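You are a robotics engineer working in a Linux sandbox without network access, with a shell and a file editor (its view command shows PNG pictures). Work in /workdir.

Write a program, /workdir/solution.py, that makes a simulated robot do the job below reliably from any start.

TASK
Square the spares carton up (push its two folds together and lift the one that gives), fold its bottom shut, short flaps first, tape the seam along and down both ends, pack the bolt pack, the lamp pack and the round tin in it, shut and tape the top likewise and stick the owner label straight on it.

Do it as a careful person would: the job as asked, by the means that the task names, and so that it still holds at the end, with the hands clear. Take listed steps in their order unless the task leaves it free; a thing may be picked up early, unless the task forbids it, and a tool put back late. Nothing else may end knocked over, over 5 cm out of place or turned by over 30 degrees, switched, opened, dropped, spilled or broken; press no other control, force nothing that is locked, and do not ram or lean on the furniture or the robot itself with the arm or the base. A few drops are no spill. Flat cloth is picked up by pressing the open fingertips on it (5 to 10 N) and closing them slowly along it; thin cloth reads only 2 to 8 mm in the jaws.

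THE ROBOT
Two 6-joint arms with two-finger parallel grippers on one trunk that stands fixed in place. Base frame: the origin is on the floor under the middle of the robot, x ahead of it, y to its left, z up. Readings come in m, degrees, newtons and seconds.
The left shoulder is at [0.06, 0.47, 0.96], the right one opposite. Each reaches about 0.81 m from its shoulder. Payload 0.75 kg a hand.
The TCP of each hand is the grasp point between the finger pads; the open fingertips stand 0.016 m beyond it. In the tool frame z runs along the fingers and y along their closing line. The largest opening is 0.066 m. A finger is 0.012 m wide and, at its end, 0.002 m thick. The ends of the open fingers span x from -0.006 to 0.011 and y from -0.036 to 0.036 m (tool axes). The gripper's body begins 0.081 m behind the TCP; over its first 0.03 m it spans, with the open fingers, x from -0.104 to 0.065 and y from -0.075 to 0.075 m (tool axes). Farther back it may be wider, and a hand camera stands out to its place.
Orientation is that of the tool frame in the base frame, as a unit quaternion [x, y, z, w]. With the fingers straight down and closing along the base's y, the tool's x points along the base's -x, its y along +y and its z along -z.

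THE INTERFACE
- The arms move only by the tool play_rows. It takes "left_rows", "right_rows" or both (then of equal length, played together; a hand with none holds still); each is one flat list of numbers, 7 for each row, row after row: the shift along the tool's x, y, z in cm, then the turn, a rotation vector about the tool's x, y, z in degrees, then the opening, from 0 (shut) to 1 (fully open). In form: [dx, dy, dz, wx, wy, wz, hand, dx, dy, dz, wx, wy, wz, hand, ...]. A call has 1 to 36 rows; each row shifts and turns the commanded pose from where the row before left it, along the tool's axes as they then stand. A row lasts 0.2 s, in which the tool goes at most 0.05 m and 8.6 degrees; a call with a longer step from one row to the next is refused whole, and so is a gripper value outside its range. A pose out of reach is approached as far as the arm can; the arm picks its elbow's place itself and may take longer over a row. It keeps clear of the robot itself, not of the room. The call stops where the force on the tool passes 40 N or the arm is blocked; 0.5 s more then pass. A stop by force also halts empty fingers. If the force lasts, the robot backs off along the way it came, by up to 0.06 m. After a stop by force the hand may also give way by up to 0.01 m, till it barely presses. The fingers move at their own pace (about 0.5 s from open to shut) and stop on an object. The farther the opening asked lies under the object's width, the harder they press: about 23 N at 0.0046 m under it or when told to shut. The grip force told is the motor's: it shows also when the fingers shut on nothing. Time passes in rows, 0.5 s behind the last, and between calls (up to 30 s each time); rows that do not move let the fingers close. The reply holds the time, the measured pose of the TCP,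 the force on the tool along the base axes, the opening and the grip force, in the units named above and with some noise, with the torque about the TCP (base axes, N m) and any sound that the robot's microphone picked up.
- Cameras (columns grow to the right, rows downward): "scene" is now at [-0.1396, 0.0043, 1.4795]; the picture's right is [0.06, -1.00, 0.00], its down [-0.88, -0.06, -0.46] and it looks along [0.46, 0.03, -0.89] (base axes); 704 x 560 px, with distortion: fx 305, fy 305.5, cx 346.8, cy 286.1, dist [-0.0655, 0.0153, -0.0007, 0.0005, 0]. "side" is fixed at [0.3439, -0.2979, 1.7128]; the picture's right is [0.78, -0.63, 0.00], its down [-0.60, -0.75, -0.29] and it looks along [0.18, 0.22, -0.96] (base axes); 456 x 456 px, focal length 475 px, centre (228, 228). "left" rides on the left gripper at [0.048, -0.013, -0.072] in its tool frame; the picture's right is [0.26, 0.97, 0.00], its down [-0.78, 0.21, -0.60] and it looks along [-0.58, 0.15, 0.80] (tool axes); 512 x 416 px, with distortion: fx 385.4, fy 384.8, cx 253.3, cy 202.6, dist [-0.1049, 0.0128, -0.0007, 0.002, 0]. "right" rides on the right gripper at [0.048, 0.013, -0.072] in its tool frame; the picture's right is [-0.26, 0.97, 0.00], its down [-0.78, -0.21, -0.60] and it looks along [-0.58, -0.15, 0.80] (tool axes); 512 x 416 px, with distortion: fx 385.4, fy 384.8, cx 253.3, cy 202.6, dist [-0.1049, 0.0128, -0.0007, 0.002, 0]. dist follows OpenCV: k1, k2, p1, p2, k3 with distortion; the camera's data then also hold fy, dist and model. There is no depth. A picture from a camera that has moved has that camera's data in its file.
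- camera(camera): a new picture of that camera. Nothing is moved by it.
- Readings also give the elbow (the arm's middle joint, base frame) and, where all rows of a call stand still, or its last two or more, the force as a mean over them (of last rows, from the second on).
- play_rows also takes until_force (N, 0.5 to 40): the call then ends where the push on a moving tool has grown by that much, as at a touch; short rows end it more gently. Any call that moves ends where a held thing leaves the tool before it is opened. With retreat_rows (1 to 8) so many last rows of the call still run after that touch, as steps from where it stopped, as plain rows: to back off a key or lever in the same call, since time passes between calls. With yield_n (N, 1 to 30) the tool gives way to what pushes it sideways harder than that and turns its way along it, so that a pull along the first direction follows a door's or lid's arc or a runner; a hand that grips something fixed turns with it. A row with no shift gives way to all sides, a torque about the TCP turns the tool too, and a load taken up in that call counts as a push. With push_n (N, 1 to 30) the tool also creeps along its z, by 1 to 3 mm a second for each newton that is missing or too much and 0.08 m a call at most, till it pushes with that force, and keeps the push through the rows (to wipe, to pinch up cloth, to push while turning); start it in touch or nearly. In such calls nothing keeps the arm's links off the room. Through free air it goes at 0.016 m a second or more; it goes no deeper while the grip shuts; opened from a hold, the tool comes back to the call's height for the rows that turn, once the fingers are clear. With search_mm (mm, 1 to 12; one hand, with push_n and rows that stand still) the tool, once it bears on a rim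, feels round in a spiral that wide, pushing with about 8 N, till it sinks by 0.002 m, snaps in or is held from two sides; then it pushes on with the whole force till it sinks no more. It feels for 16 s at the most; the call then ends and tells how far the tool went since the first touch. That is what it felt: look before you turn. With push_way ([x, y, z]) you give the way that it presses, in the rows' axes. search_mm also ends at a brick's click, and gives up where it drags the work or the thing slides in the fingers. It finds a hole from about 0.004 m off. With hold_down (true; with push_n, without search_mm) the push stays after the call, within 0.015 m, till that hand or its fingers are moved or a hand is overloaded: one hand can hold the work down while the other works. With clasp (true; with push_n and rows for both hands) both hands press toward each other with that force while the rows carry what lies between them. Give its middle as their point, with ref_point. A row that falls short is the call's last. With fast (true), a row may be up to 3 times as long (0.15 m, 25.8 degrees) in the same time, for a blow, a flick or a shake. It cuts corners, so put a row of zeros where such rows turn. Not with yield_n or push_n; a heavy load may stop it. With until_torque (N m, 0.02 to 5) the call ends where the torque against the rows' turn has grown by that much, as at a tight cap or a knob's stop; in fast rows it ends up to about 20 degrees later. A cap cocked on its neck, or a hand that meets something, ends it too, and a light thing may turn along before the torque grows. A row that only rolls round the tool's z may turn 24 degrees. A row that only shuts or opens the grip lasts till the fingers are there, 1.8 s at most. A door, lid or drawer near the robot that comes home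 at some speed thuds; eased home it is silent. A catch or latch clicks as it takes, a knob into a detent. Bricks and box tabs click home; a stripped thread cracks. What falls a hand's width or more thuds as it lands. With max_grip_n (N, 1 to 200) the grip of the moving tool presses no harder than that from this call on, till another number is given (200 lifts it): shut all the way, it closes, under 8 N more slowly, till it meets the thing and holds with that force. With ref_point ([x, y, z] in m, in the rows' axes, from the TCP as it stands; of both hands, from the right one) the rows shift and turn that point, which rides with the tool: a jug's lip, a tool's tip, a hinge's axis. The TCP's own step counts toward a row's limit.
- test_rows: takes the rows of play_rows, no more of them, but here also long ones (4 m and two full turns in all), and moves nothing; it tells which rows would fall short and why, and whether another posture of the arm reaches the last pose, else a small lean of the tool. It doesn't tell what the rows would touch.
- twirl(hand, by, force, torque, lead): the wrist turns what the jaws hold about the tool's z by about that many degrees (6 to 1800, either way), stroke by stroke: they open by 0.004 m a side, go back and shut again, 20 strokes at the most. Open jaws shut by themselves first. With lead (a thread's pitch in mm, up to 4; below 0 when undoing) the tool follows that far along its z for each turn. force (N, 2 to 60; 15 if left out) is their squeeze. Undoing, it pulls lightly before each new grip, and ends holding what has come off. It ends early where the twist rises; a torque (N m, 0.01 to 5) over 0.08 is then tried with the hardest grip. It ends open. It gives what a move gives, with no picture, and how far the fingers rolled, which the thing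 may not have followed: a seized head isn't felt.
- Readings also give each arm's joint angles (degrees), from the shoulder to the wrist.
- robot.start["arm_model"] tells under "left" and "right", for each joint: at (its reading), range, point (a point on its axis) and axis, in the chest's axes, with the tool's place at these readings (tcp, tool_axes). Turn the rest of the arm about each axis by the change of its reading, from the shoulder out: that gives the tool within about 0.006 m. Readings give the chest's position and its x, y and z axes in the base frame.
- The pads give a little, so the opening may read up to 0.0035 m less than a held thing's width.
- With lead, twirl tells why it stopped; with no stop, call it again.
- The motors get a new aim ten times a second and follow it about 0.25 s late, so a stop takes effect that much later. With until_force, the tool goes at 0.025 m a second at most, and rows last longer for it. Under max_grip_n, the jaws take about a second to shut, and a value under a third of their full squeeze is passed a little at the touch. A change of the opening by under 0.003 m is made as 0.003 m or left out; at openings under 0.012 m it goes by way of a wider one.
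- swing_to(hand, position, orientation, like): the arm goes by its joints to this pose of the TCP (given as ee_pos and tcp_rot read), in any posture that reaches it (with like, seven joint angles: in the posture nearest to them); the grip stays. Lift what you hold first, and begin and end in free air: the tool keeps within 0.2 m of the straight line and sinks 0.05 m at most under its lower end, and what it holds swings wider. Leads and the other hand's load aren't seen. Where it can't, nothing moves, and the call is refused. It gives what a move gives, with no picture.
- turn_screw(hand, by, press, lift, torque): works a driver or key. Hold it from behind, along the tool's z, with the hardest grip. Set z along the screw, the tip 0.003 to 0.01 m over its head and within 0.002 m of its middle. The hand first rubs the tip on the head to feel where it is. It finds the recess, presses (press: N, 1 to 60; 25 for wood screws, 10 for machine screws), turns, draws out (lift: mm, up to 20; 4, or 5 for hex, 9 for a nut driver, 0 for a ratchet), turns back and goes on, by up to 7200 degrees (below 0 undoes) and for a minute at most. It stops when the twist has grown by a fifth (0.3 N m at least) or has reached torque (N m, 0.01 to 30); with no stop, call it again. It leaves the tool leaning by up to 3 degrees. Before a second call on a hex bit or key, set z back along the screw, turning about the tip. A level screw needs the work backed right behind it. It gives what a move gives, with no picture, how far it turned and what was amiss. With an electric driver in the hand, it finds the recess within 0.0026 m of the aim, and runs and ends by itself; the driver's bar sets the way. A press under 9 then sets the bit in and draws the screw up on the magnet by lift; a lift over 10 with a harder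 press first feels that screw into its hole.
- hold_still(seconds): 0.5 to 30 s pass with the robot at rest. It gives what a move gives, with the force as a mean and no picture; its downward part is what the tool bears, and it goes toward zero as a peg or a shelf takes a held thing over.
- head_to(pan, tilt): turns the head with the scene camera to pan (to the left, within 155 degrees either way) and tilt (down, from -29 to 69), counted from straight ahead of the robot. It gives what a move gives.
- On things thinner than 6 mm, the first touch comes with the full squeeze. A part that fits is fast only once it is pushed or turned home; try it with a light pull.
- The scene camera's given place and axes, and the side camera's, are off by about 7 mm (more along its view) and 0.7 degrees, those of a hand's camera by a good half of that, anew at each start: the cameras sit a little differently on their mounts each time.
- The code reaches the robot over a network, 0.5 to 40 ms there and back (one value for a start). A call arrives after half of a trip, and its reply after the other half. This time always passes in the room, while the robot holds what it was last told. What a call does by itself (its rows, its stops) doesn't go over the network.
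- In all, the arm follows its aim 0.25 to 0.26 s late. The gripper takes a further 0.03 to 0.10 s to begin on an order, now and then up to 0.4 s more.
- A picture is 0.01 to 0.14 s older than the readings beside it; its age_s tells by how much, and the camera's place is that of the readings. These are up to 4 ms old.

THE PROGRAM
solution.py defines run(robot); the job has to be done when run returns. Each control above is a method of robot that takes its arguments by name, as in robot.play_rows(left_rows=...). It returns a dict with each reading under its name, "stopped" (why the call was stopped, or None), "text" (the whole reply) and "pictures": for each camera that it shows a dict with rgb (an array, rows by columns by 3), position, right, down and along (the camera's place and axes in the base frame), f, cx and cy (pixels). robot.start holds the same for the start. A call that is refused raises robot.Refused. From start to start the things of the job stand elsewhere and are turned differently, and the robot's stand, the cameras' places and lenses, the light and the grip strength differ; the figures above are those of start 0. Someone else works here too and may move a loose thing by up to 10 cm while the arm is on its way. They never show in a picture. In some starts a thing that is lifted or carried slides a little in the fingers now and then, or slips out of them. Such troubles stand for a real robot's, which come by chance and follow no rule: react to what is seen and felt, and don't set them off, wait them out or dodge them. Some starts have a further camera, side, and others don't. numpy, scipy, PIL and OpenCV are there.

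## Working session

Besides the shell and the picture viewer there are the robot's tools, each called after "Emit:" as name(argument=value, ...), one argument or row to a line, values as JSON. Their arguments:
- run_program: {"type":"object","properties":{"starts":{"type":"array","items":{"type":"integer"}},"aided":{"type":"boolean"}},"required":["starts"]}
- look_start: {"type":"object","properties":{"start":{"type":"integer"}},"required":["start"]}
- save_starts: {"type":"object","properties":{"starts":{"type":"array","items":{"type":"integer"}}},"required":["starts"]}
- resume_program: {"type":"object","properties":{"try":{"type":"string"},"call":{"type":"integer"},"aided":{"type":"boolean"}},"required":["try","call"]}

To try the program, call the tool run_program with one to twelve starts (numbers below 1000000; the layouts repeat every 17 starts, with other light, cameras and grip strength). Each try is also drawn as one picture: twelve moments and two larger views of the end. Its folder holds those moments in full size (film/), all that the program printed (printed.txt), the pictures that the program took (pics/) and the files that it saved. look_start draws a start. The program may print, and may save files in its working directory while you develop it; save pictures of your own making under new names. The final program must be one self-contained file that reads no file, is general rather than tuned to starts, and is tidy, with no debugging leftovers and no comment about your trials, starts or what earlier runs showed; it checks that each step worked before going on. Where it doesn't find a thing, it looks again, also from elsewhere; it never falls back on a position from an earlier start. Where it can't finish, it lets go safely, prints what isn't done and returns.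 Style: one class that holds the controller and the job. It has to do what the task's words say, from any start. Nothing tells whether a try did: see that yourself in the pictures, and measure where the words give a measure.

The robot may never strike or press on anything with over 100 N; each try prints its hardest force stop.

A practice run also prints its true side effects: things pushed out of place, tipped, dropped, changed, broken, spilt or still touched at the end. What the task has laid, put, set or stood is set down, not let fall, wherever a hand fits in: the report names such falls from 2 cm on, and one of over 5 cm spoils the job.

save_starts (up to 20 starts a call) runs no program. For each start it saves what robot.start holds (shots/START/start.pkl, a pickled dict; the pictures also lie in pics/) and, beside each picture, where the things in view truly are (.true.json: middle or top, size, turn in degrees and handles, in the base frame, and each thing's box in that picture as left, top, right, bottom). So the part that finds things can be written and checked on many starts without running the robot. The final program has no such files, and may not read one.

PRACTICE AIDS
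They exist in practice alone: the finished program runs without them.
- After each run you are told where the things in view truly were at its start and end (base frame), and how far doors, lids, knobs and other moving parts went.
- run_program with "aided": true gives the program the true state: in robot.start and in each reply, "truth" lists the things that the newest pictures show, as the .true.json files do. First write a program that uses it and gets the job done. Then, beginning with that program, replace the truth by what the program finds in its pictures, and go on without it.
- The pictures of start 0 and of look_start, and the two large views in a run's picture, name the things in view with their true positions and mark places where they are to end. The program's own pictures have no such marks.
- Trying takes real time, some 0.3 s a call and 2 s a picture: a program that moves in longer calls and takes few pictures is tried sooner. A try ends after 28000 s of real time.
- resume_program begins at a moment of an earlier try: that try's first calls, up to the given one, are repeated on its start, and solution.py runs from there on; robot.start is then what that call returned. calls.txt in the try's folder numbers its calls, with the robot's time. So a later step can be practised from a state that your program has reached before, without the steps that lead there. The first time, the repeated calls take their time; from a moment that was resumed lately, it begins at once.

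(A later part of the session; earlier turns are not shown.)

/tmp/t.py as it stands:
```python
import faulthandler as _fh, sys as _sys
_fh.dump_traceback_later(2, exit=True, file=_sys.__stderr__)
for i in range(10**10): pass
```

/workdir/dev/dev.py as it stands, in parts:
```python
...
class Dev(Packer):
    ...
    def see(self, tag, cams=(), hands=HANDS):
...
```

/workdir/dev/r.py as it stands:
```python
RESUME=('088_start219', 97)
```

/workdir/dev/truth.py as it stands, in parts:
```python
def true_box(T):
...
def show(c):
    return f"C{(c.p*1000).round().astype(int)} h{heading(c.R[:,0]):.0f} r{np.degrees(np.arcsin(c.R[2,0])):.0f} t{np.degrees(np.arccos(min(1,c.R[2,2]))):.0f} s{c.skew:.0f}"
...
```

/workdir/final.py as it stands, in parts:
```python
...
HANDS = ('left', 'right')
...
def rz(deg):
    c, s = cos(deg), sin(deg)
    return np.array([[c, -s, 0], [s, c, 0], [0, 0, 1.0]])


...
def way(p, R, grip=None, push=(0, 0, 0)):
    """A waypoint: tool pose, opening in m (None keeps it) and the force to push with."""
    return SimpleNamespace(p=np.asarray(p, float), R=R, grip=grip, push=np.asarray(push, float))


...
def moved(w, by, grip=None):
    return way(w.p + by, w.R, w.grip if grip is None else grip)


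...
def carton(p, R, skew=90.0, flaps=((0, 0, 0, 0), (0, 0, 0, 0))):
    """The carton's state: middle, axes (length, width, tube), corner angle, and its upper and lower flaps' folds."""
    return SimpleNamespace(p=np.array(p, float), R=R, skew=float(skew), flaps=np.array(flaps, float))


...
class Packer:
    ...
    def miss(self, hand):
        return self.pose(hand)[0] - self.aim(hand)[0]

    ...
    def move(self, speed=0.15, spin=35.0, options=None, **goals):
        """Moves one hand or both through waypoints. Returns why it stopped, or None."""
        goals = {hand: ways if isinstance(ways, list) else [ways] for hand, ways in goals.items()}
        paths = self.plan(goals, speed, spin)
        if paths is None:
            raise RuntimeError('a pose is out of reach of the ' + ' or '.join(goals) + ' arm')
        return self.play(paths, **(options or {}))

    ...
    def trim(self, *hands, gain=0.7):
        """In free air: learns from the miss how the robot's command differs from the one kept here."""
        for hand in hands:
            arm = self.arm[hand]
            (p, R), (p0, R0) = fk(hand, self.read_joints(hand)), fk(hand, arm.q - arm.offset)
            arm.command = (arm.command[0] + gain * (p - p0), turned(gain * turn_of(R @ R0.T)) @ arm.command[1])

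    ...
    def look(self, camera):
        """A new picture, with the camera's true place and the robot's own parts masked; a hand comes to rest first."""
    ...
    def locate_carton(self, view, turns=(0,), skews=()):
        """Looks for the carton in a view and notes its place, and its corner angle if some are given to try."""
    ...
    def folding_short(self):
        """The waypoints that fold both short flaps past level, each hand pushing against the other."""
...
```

```bash
cd /workdir && cat dev/dev.py | head -120; python3 dev/t.py 088_start213 | grep -n -i "stop\|Trace\|Error" | head
```

```text
import pickle, time, traceback
np.set_printoptions(precision=4, suppress=True, linewidth=200)
DOWN = frame(-Z, Y)
class Spy:
    def __init__(self, robot, n=0):
        self.r, self.n, self.start, self.Refused = robot, n, robot.start, robot.Refused
        self.truth = robot.start.get('truth', [])
    def __getattr__(self, name):
        f = getattr(self.r, name)
        def g(**k):
            r = f(**k)
            self.n += 1
            self.truth = r.get('truth', self.truth)
            extra = [l for l in r['text'].split('\n') if l and not l.startswith(('t:', 'left_', 'right_', 'left joints', 'right joints', 'chest', 'head', 'taken', 'stops so far'))]
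            if extra: print(f'   #{self.n}', ' / '.join(extra).replace(' (the readings are from after the stop); the commanded pose is now the measured one', '')[:200])
            return r
        return g

class Dev(Packer):
    def __init__(self, robot, resume=None, call=0):
        Packer.__init__(self, Spy(robot, call))
        self.states = {}
        if resume:
            import glob
            S = pickle.load(open(glob.glob(f'/workdir/runs/{resume}*/states.pkl')[0], 'rb'))
            k = max(n for n in S if n <= call)
            self.__dict__.update(pickle.loads(S[k]))
            self.states = {n: v for n, v in S.items() if n <= k}
            for a in self.arm.values(): a.__dict__.setdefault('held', np.zeros((0, 3))); a.__dict__.setdefault('nose', np.zeros(3))
    def keep(self):
        self.states[self.robot.n] = pickle.dumps({k: v for k, v in self.__dict__.items() if k not in ('robot', 'reply', 'states') and not k.startswith('_') and not callable(v)})
    def play(self, paths, **o):
        r = Packer.play(self, paths, **o)
        self.keep()
        return r
    def move(self, speed=0.15, spin=35.0, options=None, **goals):
        try:
            return Packer.move(self, speed, spin, options, **goals)
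        except RuntimeError:
            for h, g in goals.items():
                print('   from', h, self.arm[h].q.round())
                for w in (g if isinstance(g, list) else [g])[:14]:
                    q = self.solve(h, w.p, w.R); print('   ', w.p, None if q is None else q.round())
            raise
    def look(self, camera):
        v = Packer.look(self, camera)
        v.truth, v.n = self.T(), self.robot.n
        v.tools = {h: self.pose(h) for h in HANDS}
        self._views = getattr(self, '_views', []) + [v]
        return v
    def T(self):
        return {t['name'].replace('spares carton', '').strip(): t for t in self.robot.truth}
    def see(self, tag, cams=(), hands=HANDS):
        for c in cams: self.robot.camera(camera=c) if c == 'side' else self.look(c)
        T = self.T()
        s = f"#{self.robot.n} {tag}"
        for h in hands:
            p, R = self.pose(h)
            s += f" {h[0].upper()}{(p*1000).round().astype(int)}e{((p-self.aim(h)[0])*1000).round().astype(int)}F{np.round(self.force(h)).astype(int)}w{self.width(h)*1000:.0f}"
        c = true_box(T)
        if c: s += ' | ' + show(c)
        s += ' ' + ' '.join(''.join(w[0] for w in n.split()[:2]) + f"{t['now']:.0f}" for n, t in sorted(T.items()) if 'flap' in n and abs(t['now']) > 1.5)
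        for n in WATCH:
            if n in T and np.abs(np.subtract(T[n]['centre'], LAST.get(n, 0))).max() > .002:
                LAST[n] = T[n]['centre']; s += f" {n[:4]}{(np.array(T[n]['centre'])*1000).round().astype(int)}y{T[n]['yaw']:.0f}"
        print(' '.join(s.split()).replace('[ ', '['), flush=True)
        self.keep()
        return T

def run(robot):
    b = Dev(robot, *RESUME)
    try:
        main(b)
    except Exception:
        print(''.join(traceback.format_exc().splitlines(True)[-12:]))
    pickle.dump(b.states, open('states.pkl', 'wb'))
    b.keep(); pickle.dump(b.states, open('states.pkl', 'wb'))
    pickle.dump(getattr(b, '_views', []), open('views.pkl', 'wb'))
    if QUIET: print('\n' * 3000)
RESUME = ()
WATCH = ()
LAST = {}
QUIET = False
def peek(b, hand, eye, target, tag='v'):
    best = None
    for a in range(0, 360, 20):
        w = looking(hand, np.array(eye, float), target, rz(a) @ X + 0.01 * Z)
        q = b.solve(hand, w.p, w.R)
        if margin(q) > 3:
            low = min(p[:, 2].min() for p in b.arm_parts(hand, q, JAW))
            s = min(low, 0.80) - 0.0001 * np.abs(q - b.arm[hand].q).sum()
            if low > 0.785 and (best is None or s > best[0]): best = (s, q)
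    if best is None: print('no view', eye); return
    b.swing(**{hand: (best[1], None)}); b.see(tag, [hand], hands=[hand])
def _note(self, tag, cams=()): print(tag) if cams is None else self.see(tag, cams)
Dev.note = _note
FAKE = False
def sync(b, tag='sync'):
    T = b.see(tag, ['scene', 'side'] if 'side' in b.robot.start['pictures'] or SIDECAM else ['scene'], [])
    if not FAKE and true_box(T):
        b.box = true_box(T)
        if b.box.R[2, 2] > 0.99: b.box.R = rz(heading(b.box.R[:, 0]))
SIDECAM = True
def _follow(self, hand, ways, spare=5):
    r = Packer.follow(self, hand, ways, spare)
    if r is None and VERBOSE:
        print('  no:', ' | '.join(f"{np.linalg.norm(w.p - HAND * w.R[:, 2] - SHOULDER[hand]):.3f}" + ('' if self.solve(hand, w.p, w.R) is None else str(self.solve(hand, w.p, w.R)[[1, 3, 4, 5]].round().astype(int).tolist())) for w in ways[:3] + ways[-2:]))
    return r
Dev.follow = _follow
VERBOSE = False
def true_grip(b):
    t = b.T().get('red tape gun')
    if not t: return b.gun_grip
    p, R = b.pose('right')
    c, h = (np.array(t['centre']) - p) @ R, (np.array(t['handles'][0]) - p) @ R
    x = unit((c - h) * [1, 0, 1]); G = np.column_stack([x, -Y, np.cross(x, -Y)])
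    return way(-c @ G, G.T)
def gun(b, tag, cams=()):
    b.see(tag, cams)
74:#149 stopped in row 8 (right hand): the held thing left the tool; the commanded pose is now the measured one
106:#180 stopped in row 9 (right hand): force 40 N
```

```bash
cd /workdir && python3 dev/t.py 088_start214 | grep -n "gripped" | head -20; tail -c 1500 runs/088_start214/printed.txt
```

```text
46:#135 gripped L[386 -38 927]e[-1 -2 0]F[-3 6 26]w55 R[523 -449 748]e[0 2 -2]F[-2 0 2]w22 | C[423 -60 856] h155 r0 t0 s92
49:#144 gripped R[540 -451 748]e[-2 1 -2]F[-2 0 2]w22
123:#216 gripped L[351 328 749]e[-1 1 -1]F[-4 4 5]w54 roun[354 333 735]y24
134:#251 gripped R[370 -339 759]e[1 -1 -1]F[-1 0 2]w45
145:#283 gripped L[476 350 754]e[-1 0 -1]F[-4 0 4]w53
167:#347 gripped R[529 -450 748]e[-3 1 -2]F[-2 -1 3]w22
```

```bash
cd /workdir && python3 dev/t.py 088_start214 | grep -v "^chose\|q 0.[6-9]" | sed -n '/^#34[0-9]/,$p' | cut -c1-200 | head -24; echo ------; python3 dev/t.py 088_start213 | grep -v "^chose\|q 0.[6-9]" | sed -n '/^#14[0-9]/,/^#19[0-9]/p' | cut -c1-200 | head -50
```

```text
#347 gripped R[529 -450 748]e[-3 1 -2]F[-2 -1 3]w22
#349 stopped in row 6 (right hand): the held thing left the tool; the commanded pose is now the measured one
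#351 raised R[491 -441 881]e[4 0 10]F[8 0 -2]w0 lamp[463 -46 747]y65 bolt[412 -9 743]y-114
#353 lifted R[464 -436 981]e[2 0 12]F[8 0 0]w0
gun in hand [-47. -17. 1. 46.] q 0.00
#355 in hand R[518 -95 1064]e[0 2 18]F[-3 -3 -2]w0
#356 [-0.151 -0.056 8. ] R[564 -118 974]e[2 -1 14]F[-8 -3 0]w0
#360 [-0.136 -0.054 14. ] R[509 -83 959]e[-21 20 -4]F[8 5 -2]w0
#361 [-0.136 -0.01 17. ] R[499 -93 1006]e[-17 19 0]F[0 0 -6]w0
#362 [-0.142 0.028 4. ] R[567 -118 1044]e[0 2 1]F[-9 -4 -2]w0
gun in hand [-47. -17. 1. 46.] q 0.00
#363 in hand
#364 [-0.102 0.012 0. ] R[536 -107 1014]e[-6 1 -11]F[5 2 1]w0
#365 [-0.035 0.012 0. ] R[476 -80 995]e[-6 1 -21]F[8 5 -1]w0
#367 [0.116 0.012 12. ] L[414 20 826]e[-9 0 -13]F[2 -5 10]w0 R[307 -4 1009]e[-3 -1 -9]F[4 8 -1]w0 | C[444 4 772] h136 r-0 t0 s88 ft50 roun[512 -53 743]y-82 lamp[491 -3 747]y46 bolt[454 48 743]y-133
#368 [0.146 -0.026 56. ] R[165 62 931]e[-3 1 4]F[1 -7 2]w0
#369 [0.136 -0.034 50. ] R[211 43 935]e[21 -8 3]F[-1 8 -3]w0
#370 [0.136 -0.022 50. ] R[203 31 949]e[18 -7 5]F[0 0 -5]w0
#371 [0.136 -0.062 49. ] R[204 29 905]e[18 -8 -1]F[-1 0 3]w0
#372 [0.136 -0.062 42. ] R[220 22 921]e[16 -8 3]F[-2 8 -3]w0
#373 [0.137 -0.062 37. ] R[231 17 929]e[16 -8 3]F[-1 8 -2]w0
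#374 [0.138 -0.062 32. ] R[244 10 935]e[17 -8 3]F[0 7 -3]w0
#375 [0.14 -0.062 27. ] R[256 5 940]e[17 -8 3]F[1 8 -3]w0
#376 [0.186 0.04 20. ] R[222 39 1052]e[-1 3 8]F[0 2 -4]w0
------
#147 gripped L[388 -37 926]e[1 -1 -1]F[-1 4 26]w55 R[528 -397 747]e[-3 -1 -3]F[-5 -1 3]w26
#149 stopped in row 8 (right hand): the held thing left the tool; the commanded pose is now the measured one
#151 raised R[501 -393 869]e[3 1 12]F[10 1 -3]w0
roller [-416 228 -160] grip [-53 -1 120] [-33.7 6.2 0] lean 90
#153 lifted R[471 -392 985]e[1 0 15]F[9 0 0]w0
roller [-405 214 -209] grip [-108 147 170] [-35.9 75.6 -22] lean 83
gun in hand [-47. -17. 1. 40.] q 0.00
#155 in hand R[511 -101 1154]e[-6 0 24]F[2 1 -5]w0
roller [-394 200 -224] grip [-67 494 -28] [9.9 77.5 -30] lean 80
#156 [-0.151 -0.056 8. ] R[559 -121 1056]e[-1 -1 12]F[-10 -3 -1]w0
#160 [-0.136 -0.054 14. ] R[511 -87 1044]e[-18 20 -2]F[10 5 0]w0
#161 [-0.136 -0.01 17. ] R[497 -98 1089]e[-16 17 0]F[0 0 -4]w0
roller [-396 203 -222] grip [-70 444 -46] [1.7 102.1 -29] lean 80
#162 [-0.142 0.028 4. ] R[566 -123 1127]e[1 0 -1]F[-11 -4 -4]w0
roller [-396 203 -221] grip [-11 463 12] [-3.0 98.2 -29] lean 80
gun in hand [-47. -17. 1. 40.] q 0.00
#163 in hand
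roller [-396 203 -221] grip [-11 463 12] [-3.0 98.2 -29] lean 80
#164 [-0.102 0.012 0. ] R[539 -111 1096]e[-1 1 -14]F[9 3 3]w0
#165 [-0.035 0.012 0. ] R[478 -85 1075]e[-1 0 -22]F[10 5 0]w0
roller [-397 205 -220] grip [-86 442 -51] [-7.1 103.7 -28] lean 81
#167 [0.116 0.012 12. ] L[418 14 922]e[-2 -1 -1]F[2 -2 18]w0 R[308 -11 1089]e[1 -1 -12]F[4 6 0]w0 | C[415 -43 856] h156 r0 t0 s92 fb53
#168 [0.146 -0.026 56. ] R[166 53 1014]e[1 0 4]F[0 2 3]w0
#169 [0.136 -0.034 50. ] R[211 36 1019]e[24 -7 5]F[0 9 -3]w0
#170 [0.136 -0.022 50. ] R[204 24 1030]e[22 -6 3]F[1 0 -5]w0
#171 [0.136 -0.062 49. ] R[203 22 988]e[19 -7 0]F[0 1 3]w0
#172 [0.136 -0.062 42. ] R[219 15 1004]e[18 -7 3]F[0 8 -2]w0
#173 [0.137 -0.062 37. ] R[230 10 1011]e[18 -7 3]F[0 8 -2]w0
#174 [0.138 -0.062 32. ] R[242 4 1018]e[18 -8 3]F[2 9 -1]w0
#175 [0.14 -0.062 27. ] R[255 -1 1024]e[18 -8 4]F[1 8 -1]w0
#176 [0.186 0.04 20. ] R[223 28 1132]e[3 -1 6]F[-1 0 -5]w0
#179 on its head L[421 47 980]e[0 2 6]F[5 -3 -2]w0 R[503 -392 852]e[0 -3 2]F[9 1 -2]w0 | C[415 -36 856] h156 r-0 t0 s92 bb53
roller [-420 249 -160] grip [-50 -1 103] [-35.4 8.6 0] lean 90
#180 stopped in row 9 (right hand): force 40 N
#181 laid R[551 -392 781]e[0 0 0]F[0 0 2]w0
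roller [-449 232 -160] grip [-35 -4 32] [-32.2 8.0 0] lean 90
#185 seen R[547 -395 840]e[5 -1 10]F[0 1 -4]w50
tape the seam [0.02 0.03 0.03 0.18]
tape the near end [0.01 0.01 0.01 0.02]
tape the far end [0.02 0.02 0.03 0.04]
#194 astride L[388 -26 926]e[1 1 -1]F[2 -3 24]w54 bb90 fb90
```

```bash
cd /workdir && python3 dev/t.py 088_start219 | grep -v "^chose" | sed -n '/^#8[0-9]/,$p' | cut -c1-220 | head -24; echo; python3 dev/t.py 089 | cut -c1-220 | head; for r in 088_start210 088_start211 088_start212 088_start215 088_start216 088_start221 088_start223; do python3 dev/t.py $r | grep -B2 -m1 "folded" | grep "^#" | cut -c1-200; done
```

```text
#80 scooped R[360 -92 851]e[1 -1 -1]F[-1 0 -5]w66 | C[475 -73 778] h93 r-0 t92 s36
#81 pinched R[363 -90 857]e[4 0 5]F[0 1 -3]w4 | C[478 -66 777] h87 r-0 t114 s2 bb-18
#82 hangs R[387 -57 1031]e[2 -1 -2]F[-7 -7 -5]w2 | C[359 -43 894] h90 r-1 t8 s146 bb-8
#83 stands R[507 -57 987]e[2 -1 14]F[-11 -9 5]w3 | C[470 -42 857] h90 r-0 t1 s148
carton C[455 -42 856] h89 r0 t0 s149 q 0.88
#86 seen R[508 -80 1031]e[3 -2 2]F[-12 -8 -4]w40 | C[467 -42 856] h90 r-0 t0 s148 bb-4
carton C[455 -42 856] h89 r0 t0 s149 q 0.89
#91 pinched L[458 78 974]e[-1 -1 2]F[-10 9 0]w2 R[450 -160 972]e[-1 3 0]F[3 2 1]w2 | C[466 -39 857] h91 r-0 t0 s150
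carton C[443 -11 856] h92 r0 t0 s91 q 0.75
#95 seen L[442 111 1027]e[2 4 0]F[-11 10 -4]w40 R[439 -135 1027]e[-1 2 0]F[-10 -10 -4]w41 | C[454 -10 856] h93 r-0 t0 s92
carton C[444 -11 856] h91 r0 t0 s91 q 0.76
#98 folded L[442 65 904]e[7 0 16]F[-9 9 13]w56 R[447 -77 920]e[4 11 31]F[-7 -7 21]w55 | C[462 -8 856] h161 r-0 t0 s153 ft-4 rb7
#100 folded L[436 65 905]e[7 -1 16]F[-5 6 14]w56 R[442 -83 905]e[6 4 17]F[-8 -8 13]w55 | C[477 -8 856] h177 r0 t0 s144 fb6
#102 folded L[431 66 905]e[9 1 16]F[-6 7 13]w56 R[433 -82 904]e[4 5 15]F[-7 -8 12]w56 | C[477 -7 856] h-179 r0 t0 s143
#104 folded L[424 66 904]e[9 0 16]F[-5 6 13]w56 R[425 -82 903]e[3 5 15]F[-5 -5 13]w56 | C[472 -6 856] h-179 r0 t0 s143 bb2
Traceback (most recent call last):
part()
self.fold_short_flaps()
raise RuntimeError('a short flap does not go down')
RuntimeError: a short flap does not go down
Stopped as a short flap does not go down. Not done: folding the bottom shut taping the bottom packing folding the top shut taping the top labelling

== 089_start219
#99 k1 L[434 147 968]e[0 3 0]F[0 0 3]w56 R[443 -164 969]e[-1 2 1]F[1 0 4]w56 | C[454 -10 856] h93 r-0 t0 s92 bb-4
#101 k2 L[436 132 972]e[1 4 -1]F[-7 6 -1]w56 R[443 -149 972]e[0 1 0]F[-7 -7 -2]w56 | C[455 -7 856] h95 r0 t0 s94
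#103 k3 L[439 119 972]e[4 6 -1]F[-8 10 -1]w56 R[446 -136 973]e[3 -3 0]F[-6 -10 -2]w56 lb14 rb14
#105 k4 L[441 104 968]e[6 8 -2]F[-7 9 0]w56 R[448 -123 968]e[4 -5 -1]F[-6 -10 -1]w55 lb28 rb28
#107 k5 L[441 86 956]e[6 9 -1]F[-8 11 2]w57 R[448 -104 956]e[5 -6 -1]F[-6 -11 0]w55 lb48 rb49
#109 k6 L[443 74 940]e[7 10 1]F[-7 12 5]w57 R[447 -92 937]e[4 -7 -2]F[-7 -11 2]w56 lb68 rb71
#111 k7 L[444 67 920]e[8 8 0]F[-6 9 2]w56 R[446 -84 921]e[3 -4 0]F[-6 -9 3]w56 lb92 rb91
#93 seen L[423 105 1027]e[0 -1 0]F[-9 9 -4]w40 R[423 -139 1024]e[0 -2 -3]F[-8 -6 -4]w40 | C[427 -17 856] h90 r0 t0 s91
#96 folded L[423 61 891]e[6 1 3]F[-3 5 5]w56 R[424 -97 890]e[4 -3 1]F[-3 -4 5]w55 lb125 rb127
#101 seen L[440 107 1025]e[0 0 -2]F[-10 9 -4]w40 R[439 -135 1026]e[-1 1 -1]F[-9 -9 -4]w40 | C[432 -12 856] h89 r-0 t0 s89
#104 folded L[439 67 890]e[5 3 2]F[-6 5 2]w56 R[435 -90 890]e[4 -2 2]F[-2 -3 4]w56 lb128 rb127
#96 seen L[442 112 1028]e[2 5 1]F[-9 9 -5]w41 R[439 -136 1025]e[-1 1 -2]F[-9 -10 -5]w40 | C[446 -7 856] h92 r0 t0 s92
#100 folded L[451 70 891]e[8 3 3]F[-5 7 4]w56 R[451 -87 889]e[3 -1 1]F[-7 -8 3]w56 lb125 rb127
#106 seen L[438 110 1029]e[-2 4 2]F[-11 9 -5]w40 R[439 -139 1023]e[-1 -3 -4]F[-10 -9 -5]w40 | C[443 -15 856] h92 r-0 t0 s92
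#111 folded L[439 65 891]e[5 3 2]F[-6 7 4]w57 R[443 -94 892]e[3 -4 4]F[-5 -5 4]w56 lb128 rb124
#101 seen L[443 109 1028]e[3 2 1]F[-11 11 -5]w40 R[440 -137 1025]e[0 -1 -2]F[-10 -9 -4]w40 | C[435 -12 856] h90 r-0 t0 s90
#105 folded L[438 64 888]e[3 1 0]F[-6 7 2]w56 R[440 -93 890]e[3 -3 1]F[-4 -5 3]w56 lb128 rb126
#98 seen L[440 107 1026]e[0 0 -1]F[-11 10 -6]w40 R[441 -137 1028]e[1 0 1]F[-9 -8 -4]w40 | C[435 -14 856] h91 r0 t0 s92
#101 folded L[434 63 889]e[5 4 1]F[-6 6 2]w56 R[443 -95 891]e[6 -2 2]F[-7 -6 3]w56 lb129 rb127
#111 seen L[440 107 1027]e[0 0 0]F[-10 9 -5]w41 R[440 -136 1026]e[0 0 -1]F[-8 -8 -4]w40 | C[433 -18 856] h91 r-0 t0 s92
#114 folded L[439 68 891]e[5 3 3]F[-4 5 3]w55 R[445 -90 891]e[5 -2 2]F[-6 -6 3]w56 | C[434 -15 856] h92 r-0 t0 s92 lb128 rb126
```

```bash
cd /workdir && cat src/c_world.py; sed -n 1,40p src/a_geom.py
```

```text
# ------------------------------------------------------ the things of the job

# The carton: inner length and width, height of the long and short walls, flap length and board thickness.
LONG, SHORT, HIGH, LOW, FLAP, BOARD = 0.24, 0.17, 0.101, 0.093, 0.086, 0.0035
# The heading of the seam, toward the robot and its left, at which both arms reach all flaps and the tape's whole run.
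SEAM = 155.0


def body(p, R, size):
    return SimpleNamespace(p=np.array(p, float), R=R, size=np.array(size, float))


def carton(p, R, skew=90.0, flaps=((0, 0, 0, 0), (0, 0, 0, 0))):
    """The carton's state: middle, axes (length, width, tube), corner angle, and its upper and lower flaps' folds."""
    return SimpleNamespace(p=np.array(p, float), R=R, skew=float(skew), flaps=np.array(flaps, float))


def lying(fold, yaw, skew):
    """The carton on its front wall, by the middle of its left fold on the table."""
    R = rz(yaw) @ np.column_stack([Y, Z, X])
    return carton(fold + R @ [-(LONG + SHORT * cos(skew)) / 2, BOARD + SHORT * sin(skew) / 2, 0], R, skew)


def wall(box, k):
    """Wall k (0 and 2 are the short ones): its middle, outward and lengthwise directions, length and height."""
    across = np.array([-cos(box.skew), sin(box.skew), 0])
    sign = 1 if k < 2 else -1
    if k % 2:
        middle, out, length, height = across * SHORT / 2, Y, LONG, HIGH
    else:
        middle, out, length, height = X * LONG / 2, np.cross(across, Z), SHORT, LOW
    middle = box.p + sign * box.R @ (middle + out * BOARD / 2)
    return SimpleNamespace(p=middle, hinge=middle + box.R[:, 2] * height / 2, out=sign * box.R @ out,
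                           along=sign * box.R @ np.cross(Z, out), length=length, height=height)


def flap(box, k, fold):
    """Wall k with the directions of its upper flap at this fold: from the crease to the edge, and off its outside."""
    w, tube = wall(box, k), box.R[:, 2]
    w.reach, w.face = tube * cos(fold) - w.out * sin(fold), w.out * cos(fold) + tube * sin(fold)
    return w


def panels(box):
    """The four walls, the four upper flaps and the four lower flaps as thin bodies."""
    walls, tube = [wall(box, k) for k in range(4)], box.R[:, 2]
    parts = [body(w.p, frame(w.out, y=tube), (w.length, w.height, BOARD)) for w in walls]
    for up, folds in zip((tube, -tube), box.flaps):
        for w, fold in zip(walls, folds):
            reach = up * cos(fold) - w.out * sin(fold)
            parts.append(body(w.p + up * w.height / 2 + reach * FLAP / 2,
                              frame(w.out * cos(fold) + up * sin(fold), y=reach), (w.length - 0.006, FLAP, BOARD)))
    return parts


def skin(corners, step=0.014):
    """Points all over a six-sided body whose corners are ordered as block() orders them."""
    c = np.reshape(corners, (2, 2, 2, 3))
    shares = [np.linspace(0, 1, 2 + int(np.linalg.norm(np.diff(c, axis=k), axis=-1).max() / step)) for k in range(3)]
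    points = np.einsum('ia,jb,kc,abcd->ijkd', *(np.column_stack([1 - t, t]) for t in shares), c)
    outer = np.ones(points.shape[:3], bool)
    outer[1:-1, 1:-1, 1:-1] = False
    return points[outer]


def corners_of(thing):
    return thing.p + block(*np.outer(thing.size, (-0.5, 0.5))) @ thing.R.T


FINGER_SKIN = np.vstack([skin(finger_points(0)[0][k:k + 8], 0.008) for k in (0, 4, 8)])
PALM_SKIN = np.vstack([skin(corners) for corners in HAND_BLOCKS])
FURNITURE = (body((0.7, 0, TABLE - 0.1), np.eye(3), (1.1, 2, 0.2)), body((-0.1, 0, 0.73), np.eye(3), (0.56, 1.3, 0.2)))


def finger_skin(opening):
    finger = FINGER_SKIN + [0, opening / 2, 0]
    return np.vstack([finger, finger * [1, -1, 1]])


def hand_skin(opening):
    return np.vstack([finger_skin(opening), PALM_SKIN])


def gap(points, bodies):
    """The least distance of the points from the bodies; below zero inside one."""
    least, middle = 0.1, points.mean(0)
    radius = np.linalg.norm(points - middle, axis=1).max()
    for thing in bodies:
        if np.linalg.norm(np.maximum(np.abs((middle - thing.p) @ thing.R) - thing.size / 2, 0)) < radius + least:
            d = np.abs((points - thing.p) @ thing.R) - thing.size / 2
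            least = min(least, (np.linalg.norm(np.maximum(d, 0), axis=1) + np.minimum(d.max(1), 0)).min())
    return least



# The tape gun, in its own axes as it lies on its side: x from the handle to the roller, z up.
GUN_GRIP, GUN_BALANCE, GUN_MASS = np.array([-0.047, -0.017, 0.001]), np.array([0.025, -0.003, 0.0]), 0.36
ROLLER, ROLLER_RADIUS, ROLL = np.array([0.142, -0.051, 0.0]), 0.012, np.array([0.038, 0.011, 0.0])
GUN_SKIN = np.vstack([skin(block((-0.153, -0.022), (-0.027, -0.007), (-0.015, 0.015))),
                      skin(block((0.09, 0.154), (-0.063, -0.02), (-0.028, 0.026))),
                      [ROLL + rz(a) @ [0.052, 0, z] for a in range(0, 360, 15) for z in (-0.028, 0, 0.028)]])


def gun_grip(spot, tilt):
    """The hand on the gun's handle, in the gun's axes, its fingers leant so far toward the roller."""
    return SimpleNamespace(p=np.array(spot), R=ry(-tilt) @ frame(-Z, -Y), tilt=tilt)


# What is packed, from the right end on: size, and where along the carton it is lowered and where it is set down.
GOODS = {'round tin': ((0.055, 0.055, 0.031), -0.075, -0.089), 'lamp pack': ((0.1, 0.046, 0.04), -0.024, -0.037),
         'bolt pack': ((0.085, 0.05, 0.035), 0.029, 0.019)}
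"""Erects, tapes, packs, closes and labels the spares carton with two arms."""
import itertools
import re
from types import SimpleNamespace

import cv2
import numpy as np
from scipy.optimize import least_squares
from scipy.spatial.transform import Rotation

O, I = np.zeros(3), np.eye(3)
X, Y, Z = I
HANDS = ('left', 'right')
TABLE = 0.72

# The arms: geometry, joint limits, servo stiffness (N m / rad) and lag (degrees).
SIDE = {'left': -1.0, 'right': 1.0}
SHOULDER = {'left': np.array([0.06, 0.47, 0.96]), 'right': np.array([0.06, -0.47, 0.96])}
UPPER, FORE, HAND, CRANK = 0.3058, 0.3, 0.1997, 11.23
LIMITS = np.array([[-172, 172], [-101, 69], [14, 175], [-172, 172], [-102, 123], [-172, 172]], float)
STIFFNESS = np.array([65.0, 150.0, 150.0, 80.0, 100.0, 15.0])
FRICTION = np.array([0.24, 0.10, 0.19, 0.15, 0.12, 0.33])
LOAD_FRICTION = np.array([0.0, 0.095, 0.085, 0.0, 0.0, 0.0])
DROOP = np.array([0.0, 0.16, 0.14, 0.7, 0.4, 0.0])
TIP, JAW = 0.016, 0.066
CAUTIOUS = {'until_force': 22}
PARKED = np.array([0.0, -25.0, 115.0, 0.0, 88.0, 0.0])
STRETCHED = np.array([0.0, 0.0, 103.0, 70.0, 15.0, -70.0])
SURVEY = np.array([[58, -17, 136, -75, 41, -60], [45, -20, 120, -40, 55, -79], [54, 44, 60, -59, 108, -73],
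                   [23, 39, 50, 26, 109, -18], [6, 30, 75, 62, 96, 26], [29, 25, 58, 7, 98, 108],
                   [35, 15, 80, 0, 100, 60], [-12, 12, 95, 50, 80, 30], [8, 15, 80, -10, 100, 0]], float)


# ------------------------------------------------------------------ geometry

def unit(v):
    v = np.asarray(v, float)
    return v / np.linalg.norm(v)
```

```bash
cd /workdir && cat > dev/x.py <<'E'
def main(b):
    arcs = b.folding_short()[0]
    ways = {hand: [way(w.p - 0.004 * X, w.R, w.grip, w.push) for w in arc] for hand, arc in arcs.items()}
    b.move(speed=0.06, **{hand: w[1:5] for hand, w in ways.items()})
    b.see('k4', ['scene', 'left', 'right'])
    b.move(speed=0.06, **{hand: w[5:] for hand, w in ways.items()})
    b.see('end', ['scene'])
E
./mk dev/x.py dev/r.py; sed -n 94,100p runs/088_start219/calls.txt | cut -c1-150
```

```text
94 199.8 s play_rows
95 199.8 s camera
96 204.1 s play_rows
97 204.1 s camera
98 209.4 s play_rows
99 212.1 s play_rows
100 216.0 s play_rows
```

Emit:
resume_program(
  try="088_start219",
  call=97,
  aided=true,
)

```text
start 219: the program ran to its end; ended at 212 s after 8 calls; force stops 0; side effects: spares carton left bottom is still touched; spares carton right bottom is still touched; picture: runs/090_start219/film.png
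truly, at the start (base frame, m): spares carton middle [0.495, 0.05, 0.722], turned -90.0 degrees; bolt pack middle [0.391, 0.249, 0.737], turned 104.0 degrees; spares carton inside top [0.45, 0.05, 0.808], turned -90.0 degrees; lamp pack middle [0.383, -0.32, 0.74], turned -93.0 degrees; round tin middle [0.432, 0.443, 0.735], turned -144.0 degrees; owner label middle [0.535, 0.265, 0.795], turned -90.0 degrees; label feeder middle [0.561, 0.265, 0.757], turned -90.0 degrees; spares carton back bottom flap middle [0.401, -0.12, 0.732], turned to 0.0 degrees (shut 90.0, open 0.0); spares carton front bottom flap middle [0.401, 0.05, 0.722], turned to 0.0 degrees (shut 90.0, open 0.0); spares carton back wall middle [0.495, -0.12, 0.732], turned to 178.0 degrees (shut 90.0, open 0.0); spares carton left bottom flap middle [0.405, 0.085, 0.729], turned to 0.0 degrees (shut 90.0, open 0.0); spares carton left wall middle [0.495, 0.085, 0.729], turned to 2.0 degrees (shut 90.0, open 0.0); spares carton left top flap middle [0.585, 0.085, 0.729], turned to 0.0 degrees (shut 90.0, open 0.0); spares carton back top flap middle [0.589, -0.12, 0.732], turned to 0.0 degrees (shut 90.0, open 0.0)
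truly, at the end (base frame, m): spares carton middle [0.368, -0.012, 0.856], turned -85.0 degrees; bolt pack middle [0.391, 0.249, 0.737], turned 104.0 degrees; spares carton inside top [0.454, -0.005, 0.901], turned -85.0 degrees; lamp pack middle [0.346, -0.369, 0.74], turned -94.0 degrees; round tin middle [0.432, 0.443, 0.735], turned -144.0 degrees; owner label middle [0.535, 0.265, 0.795], turned -90.0 degrees; spares carton left bottom flap middle [0.446, 0.079, 0.877], turned to 127.3 degrees (shut 90.0, open 0.0); spares carton right bottom flap middle [0.463, -0.094, 0.879], turned to 123.6 degrees (shut 90.0, open 0.0); spares carton left wall middle [0.445, 0.113, 0.856], turned to 87.7 degrees (shut 90.0, open 0.0); spares carton right wall middle [0.465, -0.13, 0.856], turned to 87.7 degrees (shut 90.0, open 0.0); spares carton back wall middle [0.541, -0.004, 0.856], turned to 92.3 degrees (shut 90.0, open 0.0); spares carton front bottom flap middle [0.367, -0.012, 0.95], turned to -1.5 degrees (shut 90.0, open 0.0); spares carton left top flap middle [0.444, 0.114, 0.767], turned to -1.4 degrees (shut 90.0, open 0.0); spares carton back bottom flap middle [0.545, -0.004, 0.95], turned to -5.1 degrees (shut 90.0, open 0.0); spares carton right top flap middle [0.465, -0.129, 0.767], turned to 0.1 degrees (shut 90.0, open 0.0); spares carton back top flap middle [0.541, -0.004, 0.763], turned to 0.7 degrees (shut 90.0, open 0.0)
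truly, parts that move: spares carton back bottom flap turns from 90 (shut) to 0 (open) degrees: 0 at the start, -5.1 to 0 on the way, -5.1 at the end; spares carton front bottom flap turns from 90 (shut) to 0 (open) degrees: 0 at the start, -1.5 to 0 on the way, -1.5 at the end; spares carton back wall turns from 90 (shut) to 0 (open) degrees: 178 at the start, 92.3 to 178 on the way, 92.3 at the end; spares carton left bottom flap turns from 90 (shut) to 0 (open) degrees: 0 at the start, 0 to 127.3 on the way, 127.3 at the end; spares carton left wall turns from 90 (shut) to 0 (open) degrees: 2 at the start, 2 to 87.7 on the way, 87.7 at the end; spares carton left top flap turns from 90 (shut) to 0 (open) degrees: 0 at the start, -1.4 to 0 on the way, -1.4 at the end; spares carton back top flap turns from 90 (shut) to 0 (open) degrees: 0 at the start, 0 to 1.4 on the way, 0.7 at the end; spares carton right bottom flap turns from 90 (shut) to 0 (open) degrees: 0.3 at the start, 0.3 to 123.6 on the way, 123.6 at the end
#103 k4 L[441 104 968]e[5 8 -1]F[-7 10 0]w56 R[447 -122 968]e[4 -5 -1]F[-7 -10 -1]w55 | C[455 -8 856] h95 r0 t0 s95 bb-4 lb28 rb28
#105 end L[441 71 890]e[6 5 1]F[-7 6 4]w56 R[445 -87 891]e[2 1 3]F[-4 -4 4]w56 | C[455 -8 856] h95 r0 t0 s92 bb-5 lb127 rb124
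```

```bash
cd /workdir && cat > dev/x.py <<'E'
def main(b):
    arcs = b.folding_short()[0]
    ways = {hand: [way(w.p - 0.004 * X, w.R, w.grip, w.push) for w in arc] for hand, arc in arcs.items()}
    b.move(speed=0.06, **{hand: w[1:] for hand, w in ways.items()})
    b.see('end', ['scene'])
E
./mk dev/x.py dev/r.py
```

```text
(no output)
```

Emit:
resume_program(
  try="088_start219",
  call=97,
  aided=true,
)

```text
start 219: the program ran to its end; ended at 209 s after 2 calls; force stops 0; side effects: spares carton left bottom is still touched; spares carton right bottom is still touched; picture: runs/091_start219/film.png
truly, at the start (base frame, m): spares carton middle [0.495, 0.05, 0.722], turned -90.0 degrees; bolt pack middle [0.391, 0.249, 0.737], turned 104.0 degrees; spares carton inside top [0.45, 0.05, 0.808], turned -90.0 degrees; lamp pack middle [0.383, -0.32, 0.74], turned -93.0 degrees; round tin middle [0.432, 0.443, 0.735], turned -144.0 degrees; owner label middle [0.535, 0.265, 0.795], turned -90.0 degrees; label feeder middle [0.561, 0.265, 0.757], turned -90.0 degrees; spares carton back bottom flap middle [0.401, -0.12, 0.732], turned to 0.0 degrees (shut 90.0, open 0.0); spares carton front bottom flap middle [0.401, 0.05, 0.722], turned to 0.0 degrees (shut 90.0, open 0.0); spares carton back wall middle [0.495, -0.12, 0.732], turned to 178.0 degrees (shut 90.0, open 0.0); spares carton left bottom flap middle [0.405, 0.085, 0.729], turned to 0.0 degrees (shut 90.0, open 0.0); spares carton left wall middle [0.495, 0.085, 0.729], turned to 2.0 degrees (shut 90.0, open 0.0); spares carton left top flap middle [0.585, 0.085, 0.729], turned to 0.0 degrees (shut 90.0, open 0.0); spares carton back top flap middle [0.589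, -0.12, 0.732], turned to 0.0 degrees (shut 90.0, open 0.0)
truly, at the end (base frame, m): spares carton middle [0.368, -0.012, 0.856], turned -86.0 degrees; bolt pack middle [0.391, 0.249, 0.737], turned 104.0 degrees; spares carton inside top [0.455, -0.005, 0.901], turned -86.0 degrees; lamp pack middle [0.346, -0.369, 0.74], turned -94.0 degrees; round tin middle [0.432, 0.443, 0.735], turned -144.0 degrees; owner label middle [0.535, 0.265, 0.795], turned -90.0 degrees; spares carton right bottom flap middle [0.463, -0.094, 0.878], turned to 125.3 degrees (shut 90.0, open 0.0); spares carton left bottom flap middle [0.447, 0.078, 0.878], turned to 125.3 degrees (shut 90.0, open 0.0); spares carton left wall middle [0.446, 0.113, 0.856], turned to 87.7 degrees (shut 90.0, open 0.0); spares carton right wall middle [0.464, -0.13, 0.856], turned to 87.7 degrees (shut 90.0, open 0.0); spares carton back wall middle [0.542, -0.005, 0.856], turned to 92.3 degrees (shut 90.0, open 0.0); spares carton front bottom flap middle [0.367, -0.012, 0.95], turned to -1.5 degrees (shut 90.0, open 0.0); spares carton right top flap middle [0.464, -0.129, 0.767], turned to 0.1 degrees (shut 90.0, open 0.0); spares carton back bottom flap middle [0.545, -0.004, 0.95], turned to -4.2 degrees (shut 90.0, open 0.0); spares carton left top flap middle [0.446, 0.114, 0.767], turned to -1.4 degrees (shut 90.0, open 0.0); spares carton back top flap middle [0.541, -0.005, 0.763], turned to 0.8 degrees (shut 90.0, open 0.0)
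truly, parts that move: spares carton back bottom flap turns from 90 (shut) to 0 (open) degrees: 0 at the start, -4.2 to 0 on the way, -4.2 at the end; spares carton front bottom flap turns from 90 (shut) to 0 (open) degrees: 0 at the start, -1.5 to 0 on the way, -1.5 at the end; spares carton back wall turns from 90 (shut) to 0 (open) degrees: 178 at the start, 92.3 to 178 on the way, 92.3 at the end; spares carton left bottom flap turns from 90 (shut) to 0 (open) degrees: 0 at the start, 0 to 125.3 on the way, 125.3 at the end; spares carton left wall turns from 90 (shut) to 0 (open) degrees: 2 at the start, 2 to 87.7 on the way, 87.7 at the end; spares carton left top flap turns from 90 (shut) to 0 (open) degrees: 0 at the start, -1.4 to 0 on the way, -1.4 at the end; spares carton back top flap turns from 90 (shut) to 0 (open) degrees: 0 at the start, 0 to 1.4 on the way, 0.8 at the end; spares carton right bottom flap turns from 90 (shut) to 0 (open) degrees: 0.3 at the start, 0.3 to 125.3 on the way, 125.3 at the end
#99 end L[441 70 891]e[6 4 2]F[-3 3 5]w56 R[445 -87 890]e[2 0 1]F[-6 -7 3]w56 | C[455 -8 856] h94 r0 t0 s92 bb-4 lb125 rb125
```

```bash
cd /workdir && cat > dev/x.py <<'E'
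def main(b):
    b.trim('left', 'right', gain=0.4)
    print(b.miss('left'), b.miss('right'), show(b.box))
    arcs = b.folding_short()[0]
    ways = {hand: [way(w.p - 0.004 * X, w.R, w.grip, w.push) for w in arc] for hand, arc in arcs.items()}
    b.move(speed=0.06, **{hand: w[1:] for hand, w in ways.items()})
    b.see('end', ['scene'])
E
./mk dev/x.py dev/r.py
```

```text
(no output)
```

Emit:
resume_program(
  try="088_start219",
  call=97,
  aided=true,
)

```text
start 219: the program ran to its end; ended at 209 s after 2 calls; force stops 0; side effects: spares carton left bottom is still touched; spares carton right bottom is still touched; picture: runs/092_start219/film.png
truly, at the start (base frame, m): spares carton middle [0.495, 0.05, 0.722], turned -90.0 degrees; bolt pack middle [0.391, 0.249, 0.737], turned 104.0 degrees; spares carton inside top [0.45, 0.05, 0.808], turned -90.0 degrees; lamp pack middle [0.383, -0.32, 0.74], turned -93.0 degrees; round tin middle [0.432, 0.443, 0.735], turned -144.0 degrees; owner label middle [0.535, 0.265, 0.795], turned -90.0 degrees; label feeder middle [0.561, 0.265, 0.757], turned -90.0 degrees; spares carton back bottom flap middle [0.401, -0.12, 0.732], turned to 0.0 degrees (shut 90.0, open 0.0); spares carton front bottom flap middle [0.401, 0.05, 0.722], turned to 0.0 degrees (shut 90.0, open 0.0); spares carton back wall middle [0.495, -0.12, 0.732], turned to 178.0 degrees (shut 90.0, open 0.0); spares carton left bottom flap middle [0.405, 0.085, 0.729], turned to 0.0 degrees (shut 90.0, open 0.0); spares carton left wall middle [0.495, 0.085, 0.729], turned to 2.0 degrees (shut 90.0, open 0.0); spares carton left top flap middle [0.585, 0.085, 0.729], turned to 0.0 degrees (shut 90.0, open 0.0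); spares carton back top flap middle [0.589, -0.12, 0.732], turned to 0.0 degrees (shut 90.0, open 0.0)
truly, at the end (base frame, m): spares carton middle [0.368, -0.011, 0.856], turned -86.0 degrees; bolt pack middle [0.391, 0.249, 0.737], turned 104.0 degrees; spares carton inside top [0.455, -0.005, 0.901], turned -86.0 degrees; lamp pack middle [0.346, -0.369, 0.74], turned -94.0 degrees; round tin middle [0.432, 0.443, 0.735], turned -144.0 degrees; owner label middle [0.535, 0.265, 0.795], turned -90.0 degrees; spares carton right bottom flap middle [0.462, -0.095, 0.878], turned to 125.9 degrees (shut 90.0, open 0.0); spares carton left bottom flap middle [0.448, 0.078, 0.878], turned to 126.0 degrees (shut 90.0, open 0.0); spares carton left wall middle [0.447, 0.113, 0.856], turned to 87.7 degrees (shut 90.0, open 0.0); spares carton right wall middle [0.463, -0.13, 0.856], turned to 87.7 degrees (shut 90.0, open 0.0); spares carton back wall middle [0.542, -0.006, 0.856], turned to 92.3 degrees (shut 90.0, open 0.0); spares carton right top flap middle [0.463, -0.13, 0.767], turned to 0.1 degrees (shut 90.0, open 0.0); spares carton back bottom flap middle [0.545, -0.006, 0.95], turned to -4.1 degrees (shut 90.0, open 0.0); spares carton left top flap middle [0.447, 0.114, 0.767], turned to -1.4 degrees (shut 90.0, open 0.0); spares carton front bottom flap middle [0.367, -0.011, 0.95], turned to -1.5 degrees (shut 90.0, open 0.0); spares carton back top flap middle [0.541, -0.006, 0.763], turned to 0.8 degrees (shut 90.0, open 0.0)
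truly, parts that move: spares carton back bottom flap turns from 90 (shut) to 0 (open) degrees: 0 at the start, -4.1 to 0 on the way, -4.1 at the end; spares carton front bottom flap turns from 90 (shut) to 0 (open) degrees: 0 at the start, -1.5 to 0 on the way, -1.5 at the end; spares carton back wall turns from 90 (shut) to 0 (open) degrees: 178 at the start, 92.3 to 178 on the way, 92.3 at the end; spares carton left bottom flap turns from 90 (shut) to 0 (open) degrees: 0 at the start, 0 to 126 on the way, 126 at the end; spares carton left wall turns from 90 (shut) to 0 (open) degrees: 2 at the start, 2 to 87.7 on the way, 87.7 at the end; spares carton left top flap turns from 90 (shut) to 0 (open) degrees: 0 at the start, -1.4 to 0 on the way, -1.4 at the end; spares carton back top flap turns from 90 (shut) to 0 (open) degrees: 0 at the start, 0 to 1.4 on the way, 0.8 at the end; spares carton right bottom flap turns from 90 (shut) to 0 (open) degrees: 0.3 at the start, 0.3 to 125.9 on the way, 125.9 at the end
[0.0002 0.0016 0.0004] [-0.0012  0.0014  0.0005] C[443 -11 856] h92 r0 t0 s91
#99 end L[441 69 890]e[5 3 2]F[-4 5 4]w57 R[445 -88 889]e[2 -1 1]F[-6 -7 3]w56 | C[455 -9 856] h94 r0 t0 s92 bb-4 lb126 rb126
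```

```bash
cd /workdir && cat > dev/x.py <<'E'
def main(b):
    for aL, aR, dy, turn in ((-4, -4, 0, 0), (-14, 6, 0, 0), (6, -14, 0, 0), (-4, -4, 6, 0), (-4, -4, -6, 0), (-4, -4, 0, -4), (-4, -4, 0, 4), (-4, -4, 0, -8), (-4, -4, 0, 8)):
        b.locate_carton(b.look('scene'), skews=(85, 95))
        keep = b.box
        b.box = carton(keep.p + [0, dy / 1000, 0], rz(turn) @ keep.R, keep.skew, keep.flaps)
        arcs = b.folding_short()[0]
        b.box = keep
        ways = {hand: [way(w.p + a / 1000 * X, w.R, w.grip, w.push) for w in arcs[hand]] for hand, a in zip(HANDS, (aL, aR))}
        b.move(speed=0.1, **{hand: w[0] for hand, w in ways.items()})
        b.move(speed=0.06, **{hand: w[1:6] for hand, w in ways.items()})
        T = b.see(f'{aL} {aR} {dy} {turn}', ['scene'])
        b.move(speed=0.1, **{hand: [moved(back, 0) for back in w[4::-1]] for hand, w in ways.items()})
        if abs(true_box(T).skew - 90) > 20: break
E
./mk dev/x.py dev/r.py
```

```text
(no output)
```

Emit:
resume_program(
  try="088_start219",
  call=97,
  aided=true,
)

```text
start 219: the program ran to its end; ended at 265 s after 45 calls; force stops 0; side effects: none; picture: runs/093_start219/film.png
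truly, at the start (base frame, m): spares carton middle [0.495, 0.05, 0.722], turned -90.0 degrees; bolt pack middle [0.391, 0.249, 0.737], turned 104.0 degrees; spares carton inside top [0.45, 0.05, 0.808], turned -90.0 degrees; lamp pack middle [0.383, -0.32, 0.74], turned -93.0 degrees; round tin middle [0.432, 0.443, 0.735], turned -144.0 degrees; owner label middle [0.535, 0.265, 0.795], turned -90.0 degrees; label feeder middle [0.561, 0.265, 0.757], turned -90.0 degrees; spares carton back bottom flap middle [0.401, -0.12, 0.732], turned to 0.0 degrees (shut 90.0, open 0.0); spares carton front bottom flap middle [0.401, 0.05, 0.722], turned to 0.0 degrees (shut 90.0, open 0.0); spares carton back wall middle [0.495, -0.12, 0.732], turned to 178.0 degrees (shut 90.0, open 0.0); spares carton left bottom flap middle [0.405, 0.085, 0.729], turned to 0.0 degrees (shut 90.0, open 0.0); spares carton left wall middle [0.495, 0.085, 0.729], turned to 2.0 degrees (shut 90.0, open 0.0); spares carton left top flap middle [0.585, 0.085, 0.729], turned to 0.0 degrees (shut 90.0, open 0.0); spares carton back top flap middle [0.589, -0.12, 0.732], turned to 0.0 degrees (shut 90.0, open 0.0)
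truly, at the end (base frame, m): spares carton middle [0.389, -0.012, 0.856], turned -81.0 degrees; bolt pack middle [0.391, 0.249, 0.737], turned 104.0 degrees; spares carton inside top [0.475, 0.001, 0.901], turned -81.0 degrees; lamp pack middle [0.346, -0.369, 0.74], turned -94.0 degrees; round tin middle [0.432, 0.443, 0.735], turned -144.0 degrees; owner label middle [0.535, 0.265, 0.795], turned -90.0 degrees; spares carton right bottom flap middle [0.493, -0.105, 0.941], turned to 27.9 degrees (shut 90.0, open 0.0); spares carton left bottom flap middle [0.458, 0.097, 0.942], turned to 25.4 degrees (shut 90.0, open 0.0); spares carton right wall middle [0.495, -0.125, 0.856], turned to 85.8 degrees (shut 90.0, open 0.0); spares carton left wall middle [0.457, 0.116, 0.856], turned to 85.8 degrees (shut 90.0, open 0.0); spares carton front bottom flap middle [0.388, -0.012, 0.95], turned to -1.5 degrees (shut 90.0, open 0.0); spares carton back bottom flap middle [0.567, 0.004, 0.95], turned to -6.5 degrees (shut 90.0, open 0.0); spares carton back wall middle [0.562, 0.003, 0.856], turned to 94.2 degrees (shut 90.0, open 0.0); spares carton left top flap middle [0.457, 0.117, 0.767], turned to -1.4 degrees (shut 90.0, open 0.0); spares carton right top flap middle [0.495, -0.125, 0.767], turned to 0.1 degrees (shut 90.0, open 0.0); spares carton front top flap middle [0.39, -0.012, 0.763], turned to 1.6 degrees (shut 90.0, open 0.0)
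truly, parts that move: spares carton back bottom flap turns from 90 (shut) to 0 (open) degrees: 0 at the start, -9.8 to 0 on the way, -6.5 at the end; spares carton front bottom flap turns from 90 (shut) to 0 (open) degrees: 0 at the start, -7.4 to 0 on the way, -1.5 at the end; spares carton back wall turns from 90 (shut) to 0 (open) degrees: 178 at the start, 92.4 to 178 on the way, 94.2 at the end; spares carton left bottom flap turns from 90 (shut) to 0 (open) degrees: 0 at the start, 0 to 50.3 on the way, 25.4 at the end; spares carton left wall turns from 90 (shut) to 0 (open) degrees: 2 at the start, 2 to 87.6 on the way, 85.8 at the end; spares carton left top flap turns from 90 (shut) to 0 (open) degrees: 0 at the start, -1.4 to 0 on the way, -1.4 at the end; spares carton back top flap turns from 90 (shut) to 0 (open) degrees: 0 at the start, 0 to 4.8 on the way, 1.8 at the end; spares carton right bottom flap turns from 90 (shut) to 0 (open) degrees: 0.3 at the start, 0.3 to 54.1 on the way, 27.9 at the end
  carton by scene: C[443 -12 856] h92 r0 t0 s93 q 0.74
#101 -4 -4 0 0 L[441 85 956]e[7 10 -1]F[-8 12 1]w56 R[449 -106 956]e[4 -6 -2]F[-7 -10 0]w55 | C[453 -9 856] h94 r0 t0 s94 bb-4 lb48 rb49
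  carton by scene: C[439 -10 856] h94 r0 t0 s95 q 0.79
#106 -14 6 0 0 L[418 83 957]e[3 5 0]F[-7 10 2]w57 R[455 -98 956]e[1 -1 -1]F[-6 -10 1]w56 | C[454 -7 856] h95 r-0 t0 s95 bb-4 fb-2 lb50 rb52
  carton by scene: C[441  -8 856] h95 r0 t0 s95 q 0.81
#111 6 -14 0 0 L[440 84 957]e[3 5 0]F[-8 10 2]w57 R[438 -97 956]e[0 -1 -1]F[-7 -9 0]w56 | C[457 -6 856] h96 r-0 t0 s95 bb-4 fb-3 lb50 rb52
  carton by scene: C[445  -7 856] h95 r0 t0 s95 q 0.81
#116 -4 -4 6 0 L[434 91 958]e[4 4 1]F[-8 10 2]w56 R[452 -90 956]e[0 -1 -1]F[-9 -9 0]w56 | C[459 0 856] h96 r0 t0 s96 bb-4 bt4 fb-3 lb48 rb53
  carton by scene: C[447   0 856] h95 r0 t0 s96 q 0.74
#121 -4 -4 -6 0 L[435 85 958]e[4 5 1]F[-8 9 3]w57 R[454 -95 957]e[0 -1 -1]F[-8 -9 0]w56 | C[463 -4 856] h96 r-0 t0 s96 bb-4 fb-4 lb49 rb52
  carton by scene: C[451  -4 856] h95 r0 t0 s96 q 0.75
#126 -4 -4 0 -4 L[448 90 960]e[6 6 2]F[-7 9 4]w56 R[453 -94 958]e[0 -2 0]F[-9 -10 2]w56 | C[468 -3 856] h96 r0 t0 s99 bb-8 bt4 fb-7 lb45 rb51
  carton by scene: C[455  -4 856] h94 r0 t0 s98 q 0.67
#131 -4 -4 0 4 L[437 86 958]e[3 3 0]F[-7 9 2]w57 R[469 -93 955]e[1 -2 -2]F[-9 -11 1]w56 | C[470 -4 856] h97 r0 t0 s96 bb-6 bt3 fb-4 lb49 rb54
  carton by scene: C[459  -4 856] h96 r0 t0 s96 q 0.78
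#136 -4 -4 0 -8 L[461 90 961]e[7 7 3]F[-7 11 4]w56 R[456 -95 959]e[1 -2 1]F[-8 -10 2]w56 | C[476 -4 856] h97 r-0 t0 s100 bb-10 bt5 fb-7 lb44 rb51
  carton by scene: C[461  -5 856] h95 r0 t0 s99 q 0.77
#141 -4 -4 0 8 L[434 82 958]e[2 3 1]F[-6 7 2]w57 R[484 -91 957]e[1 -2 0]F[-10 -10 -1]w55 | C[477 -5 856] h99 r-0 t0 s94 bb-6 bt2 fb-2 lb50 rb54
```

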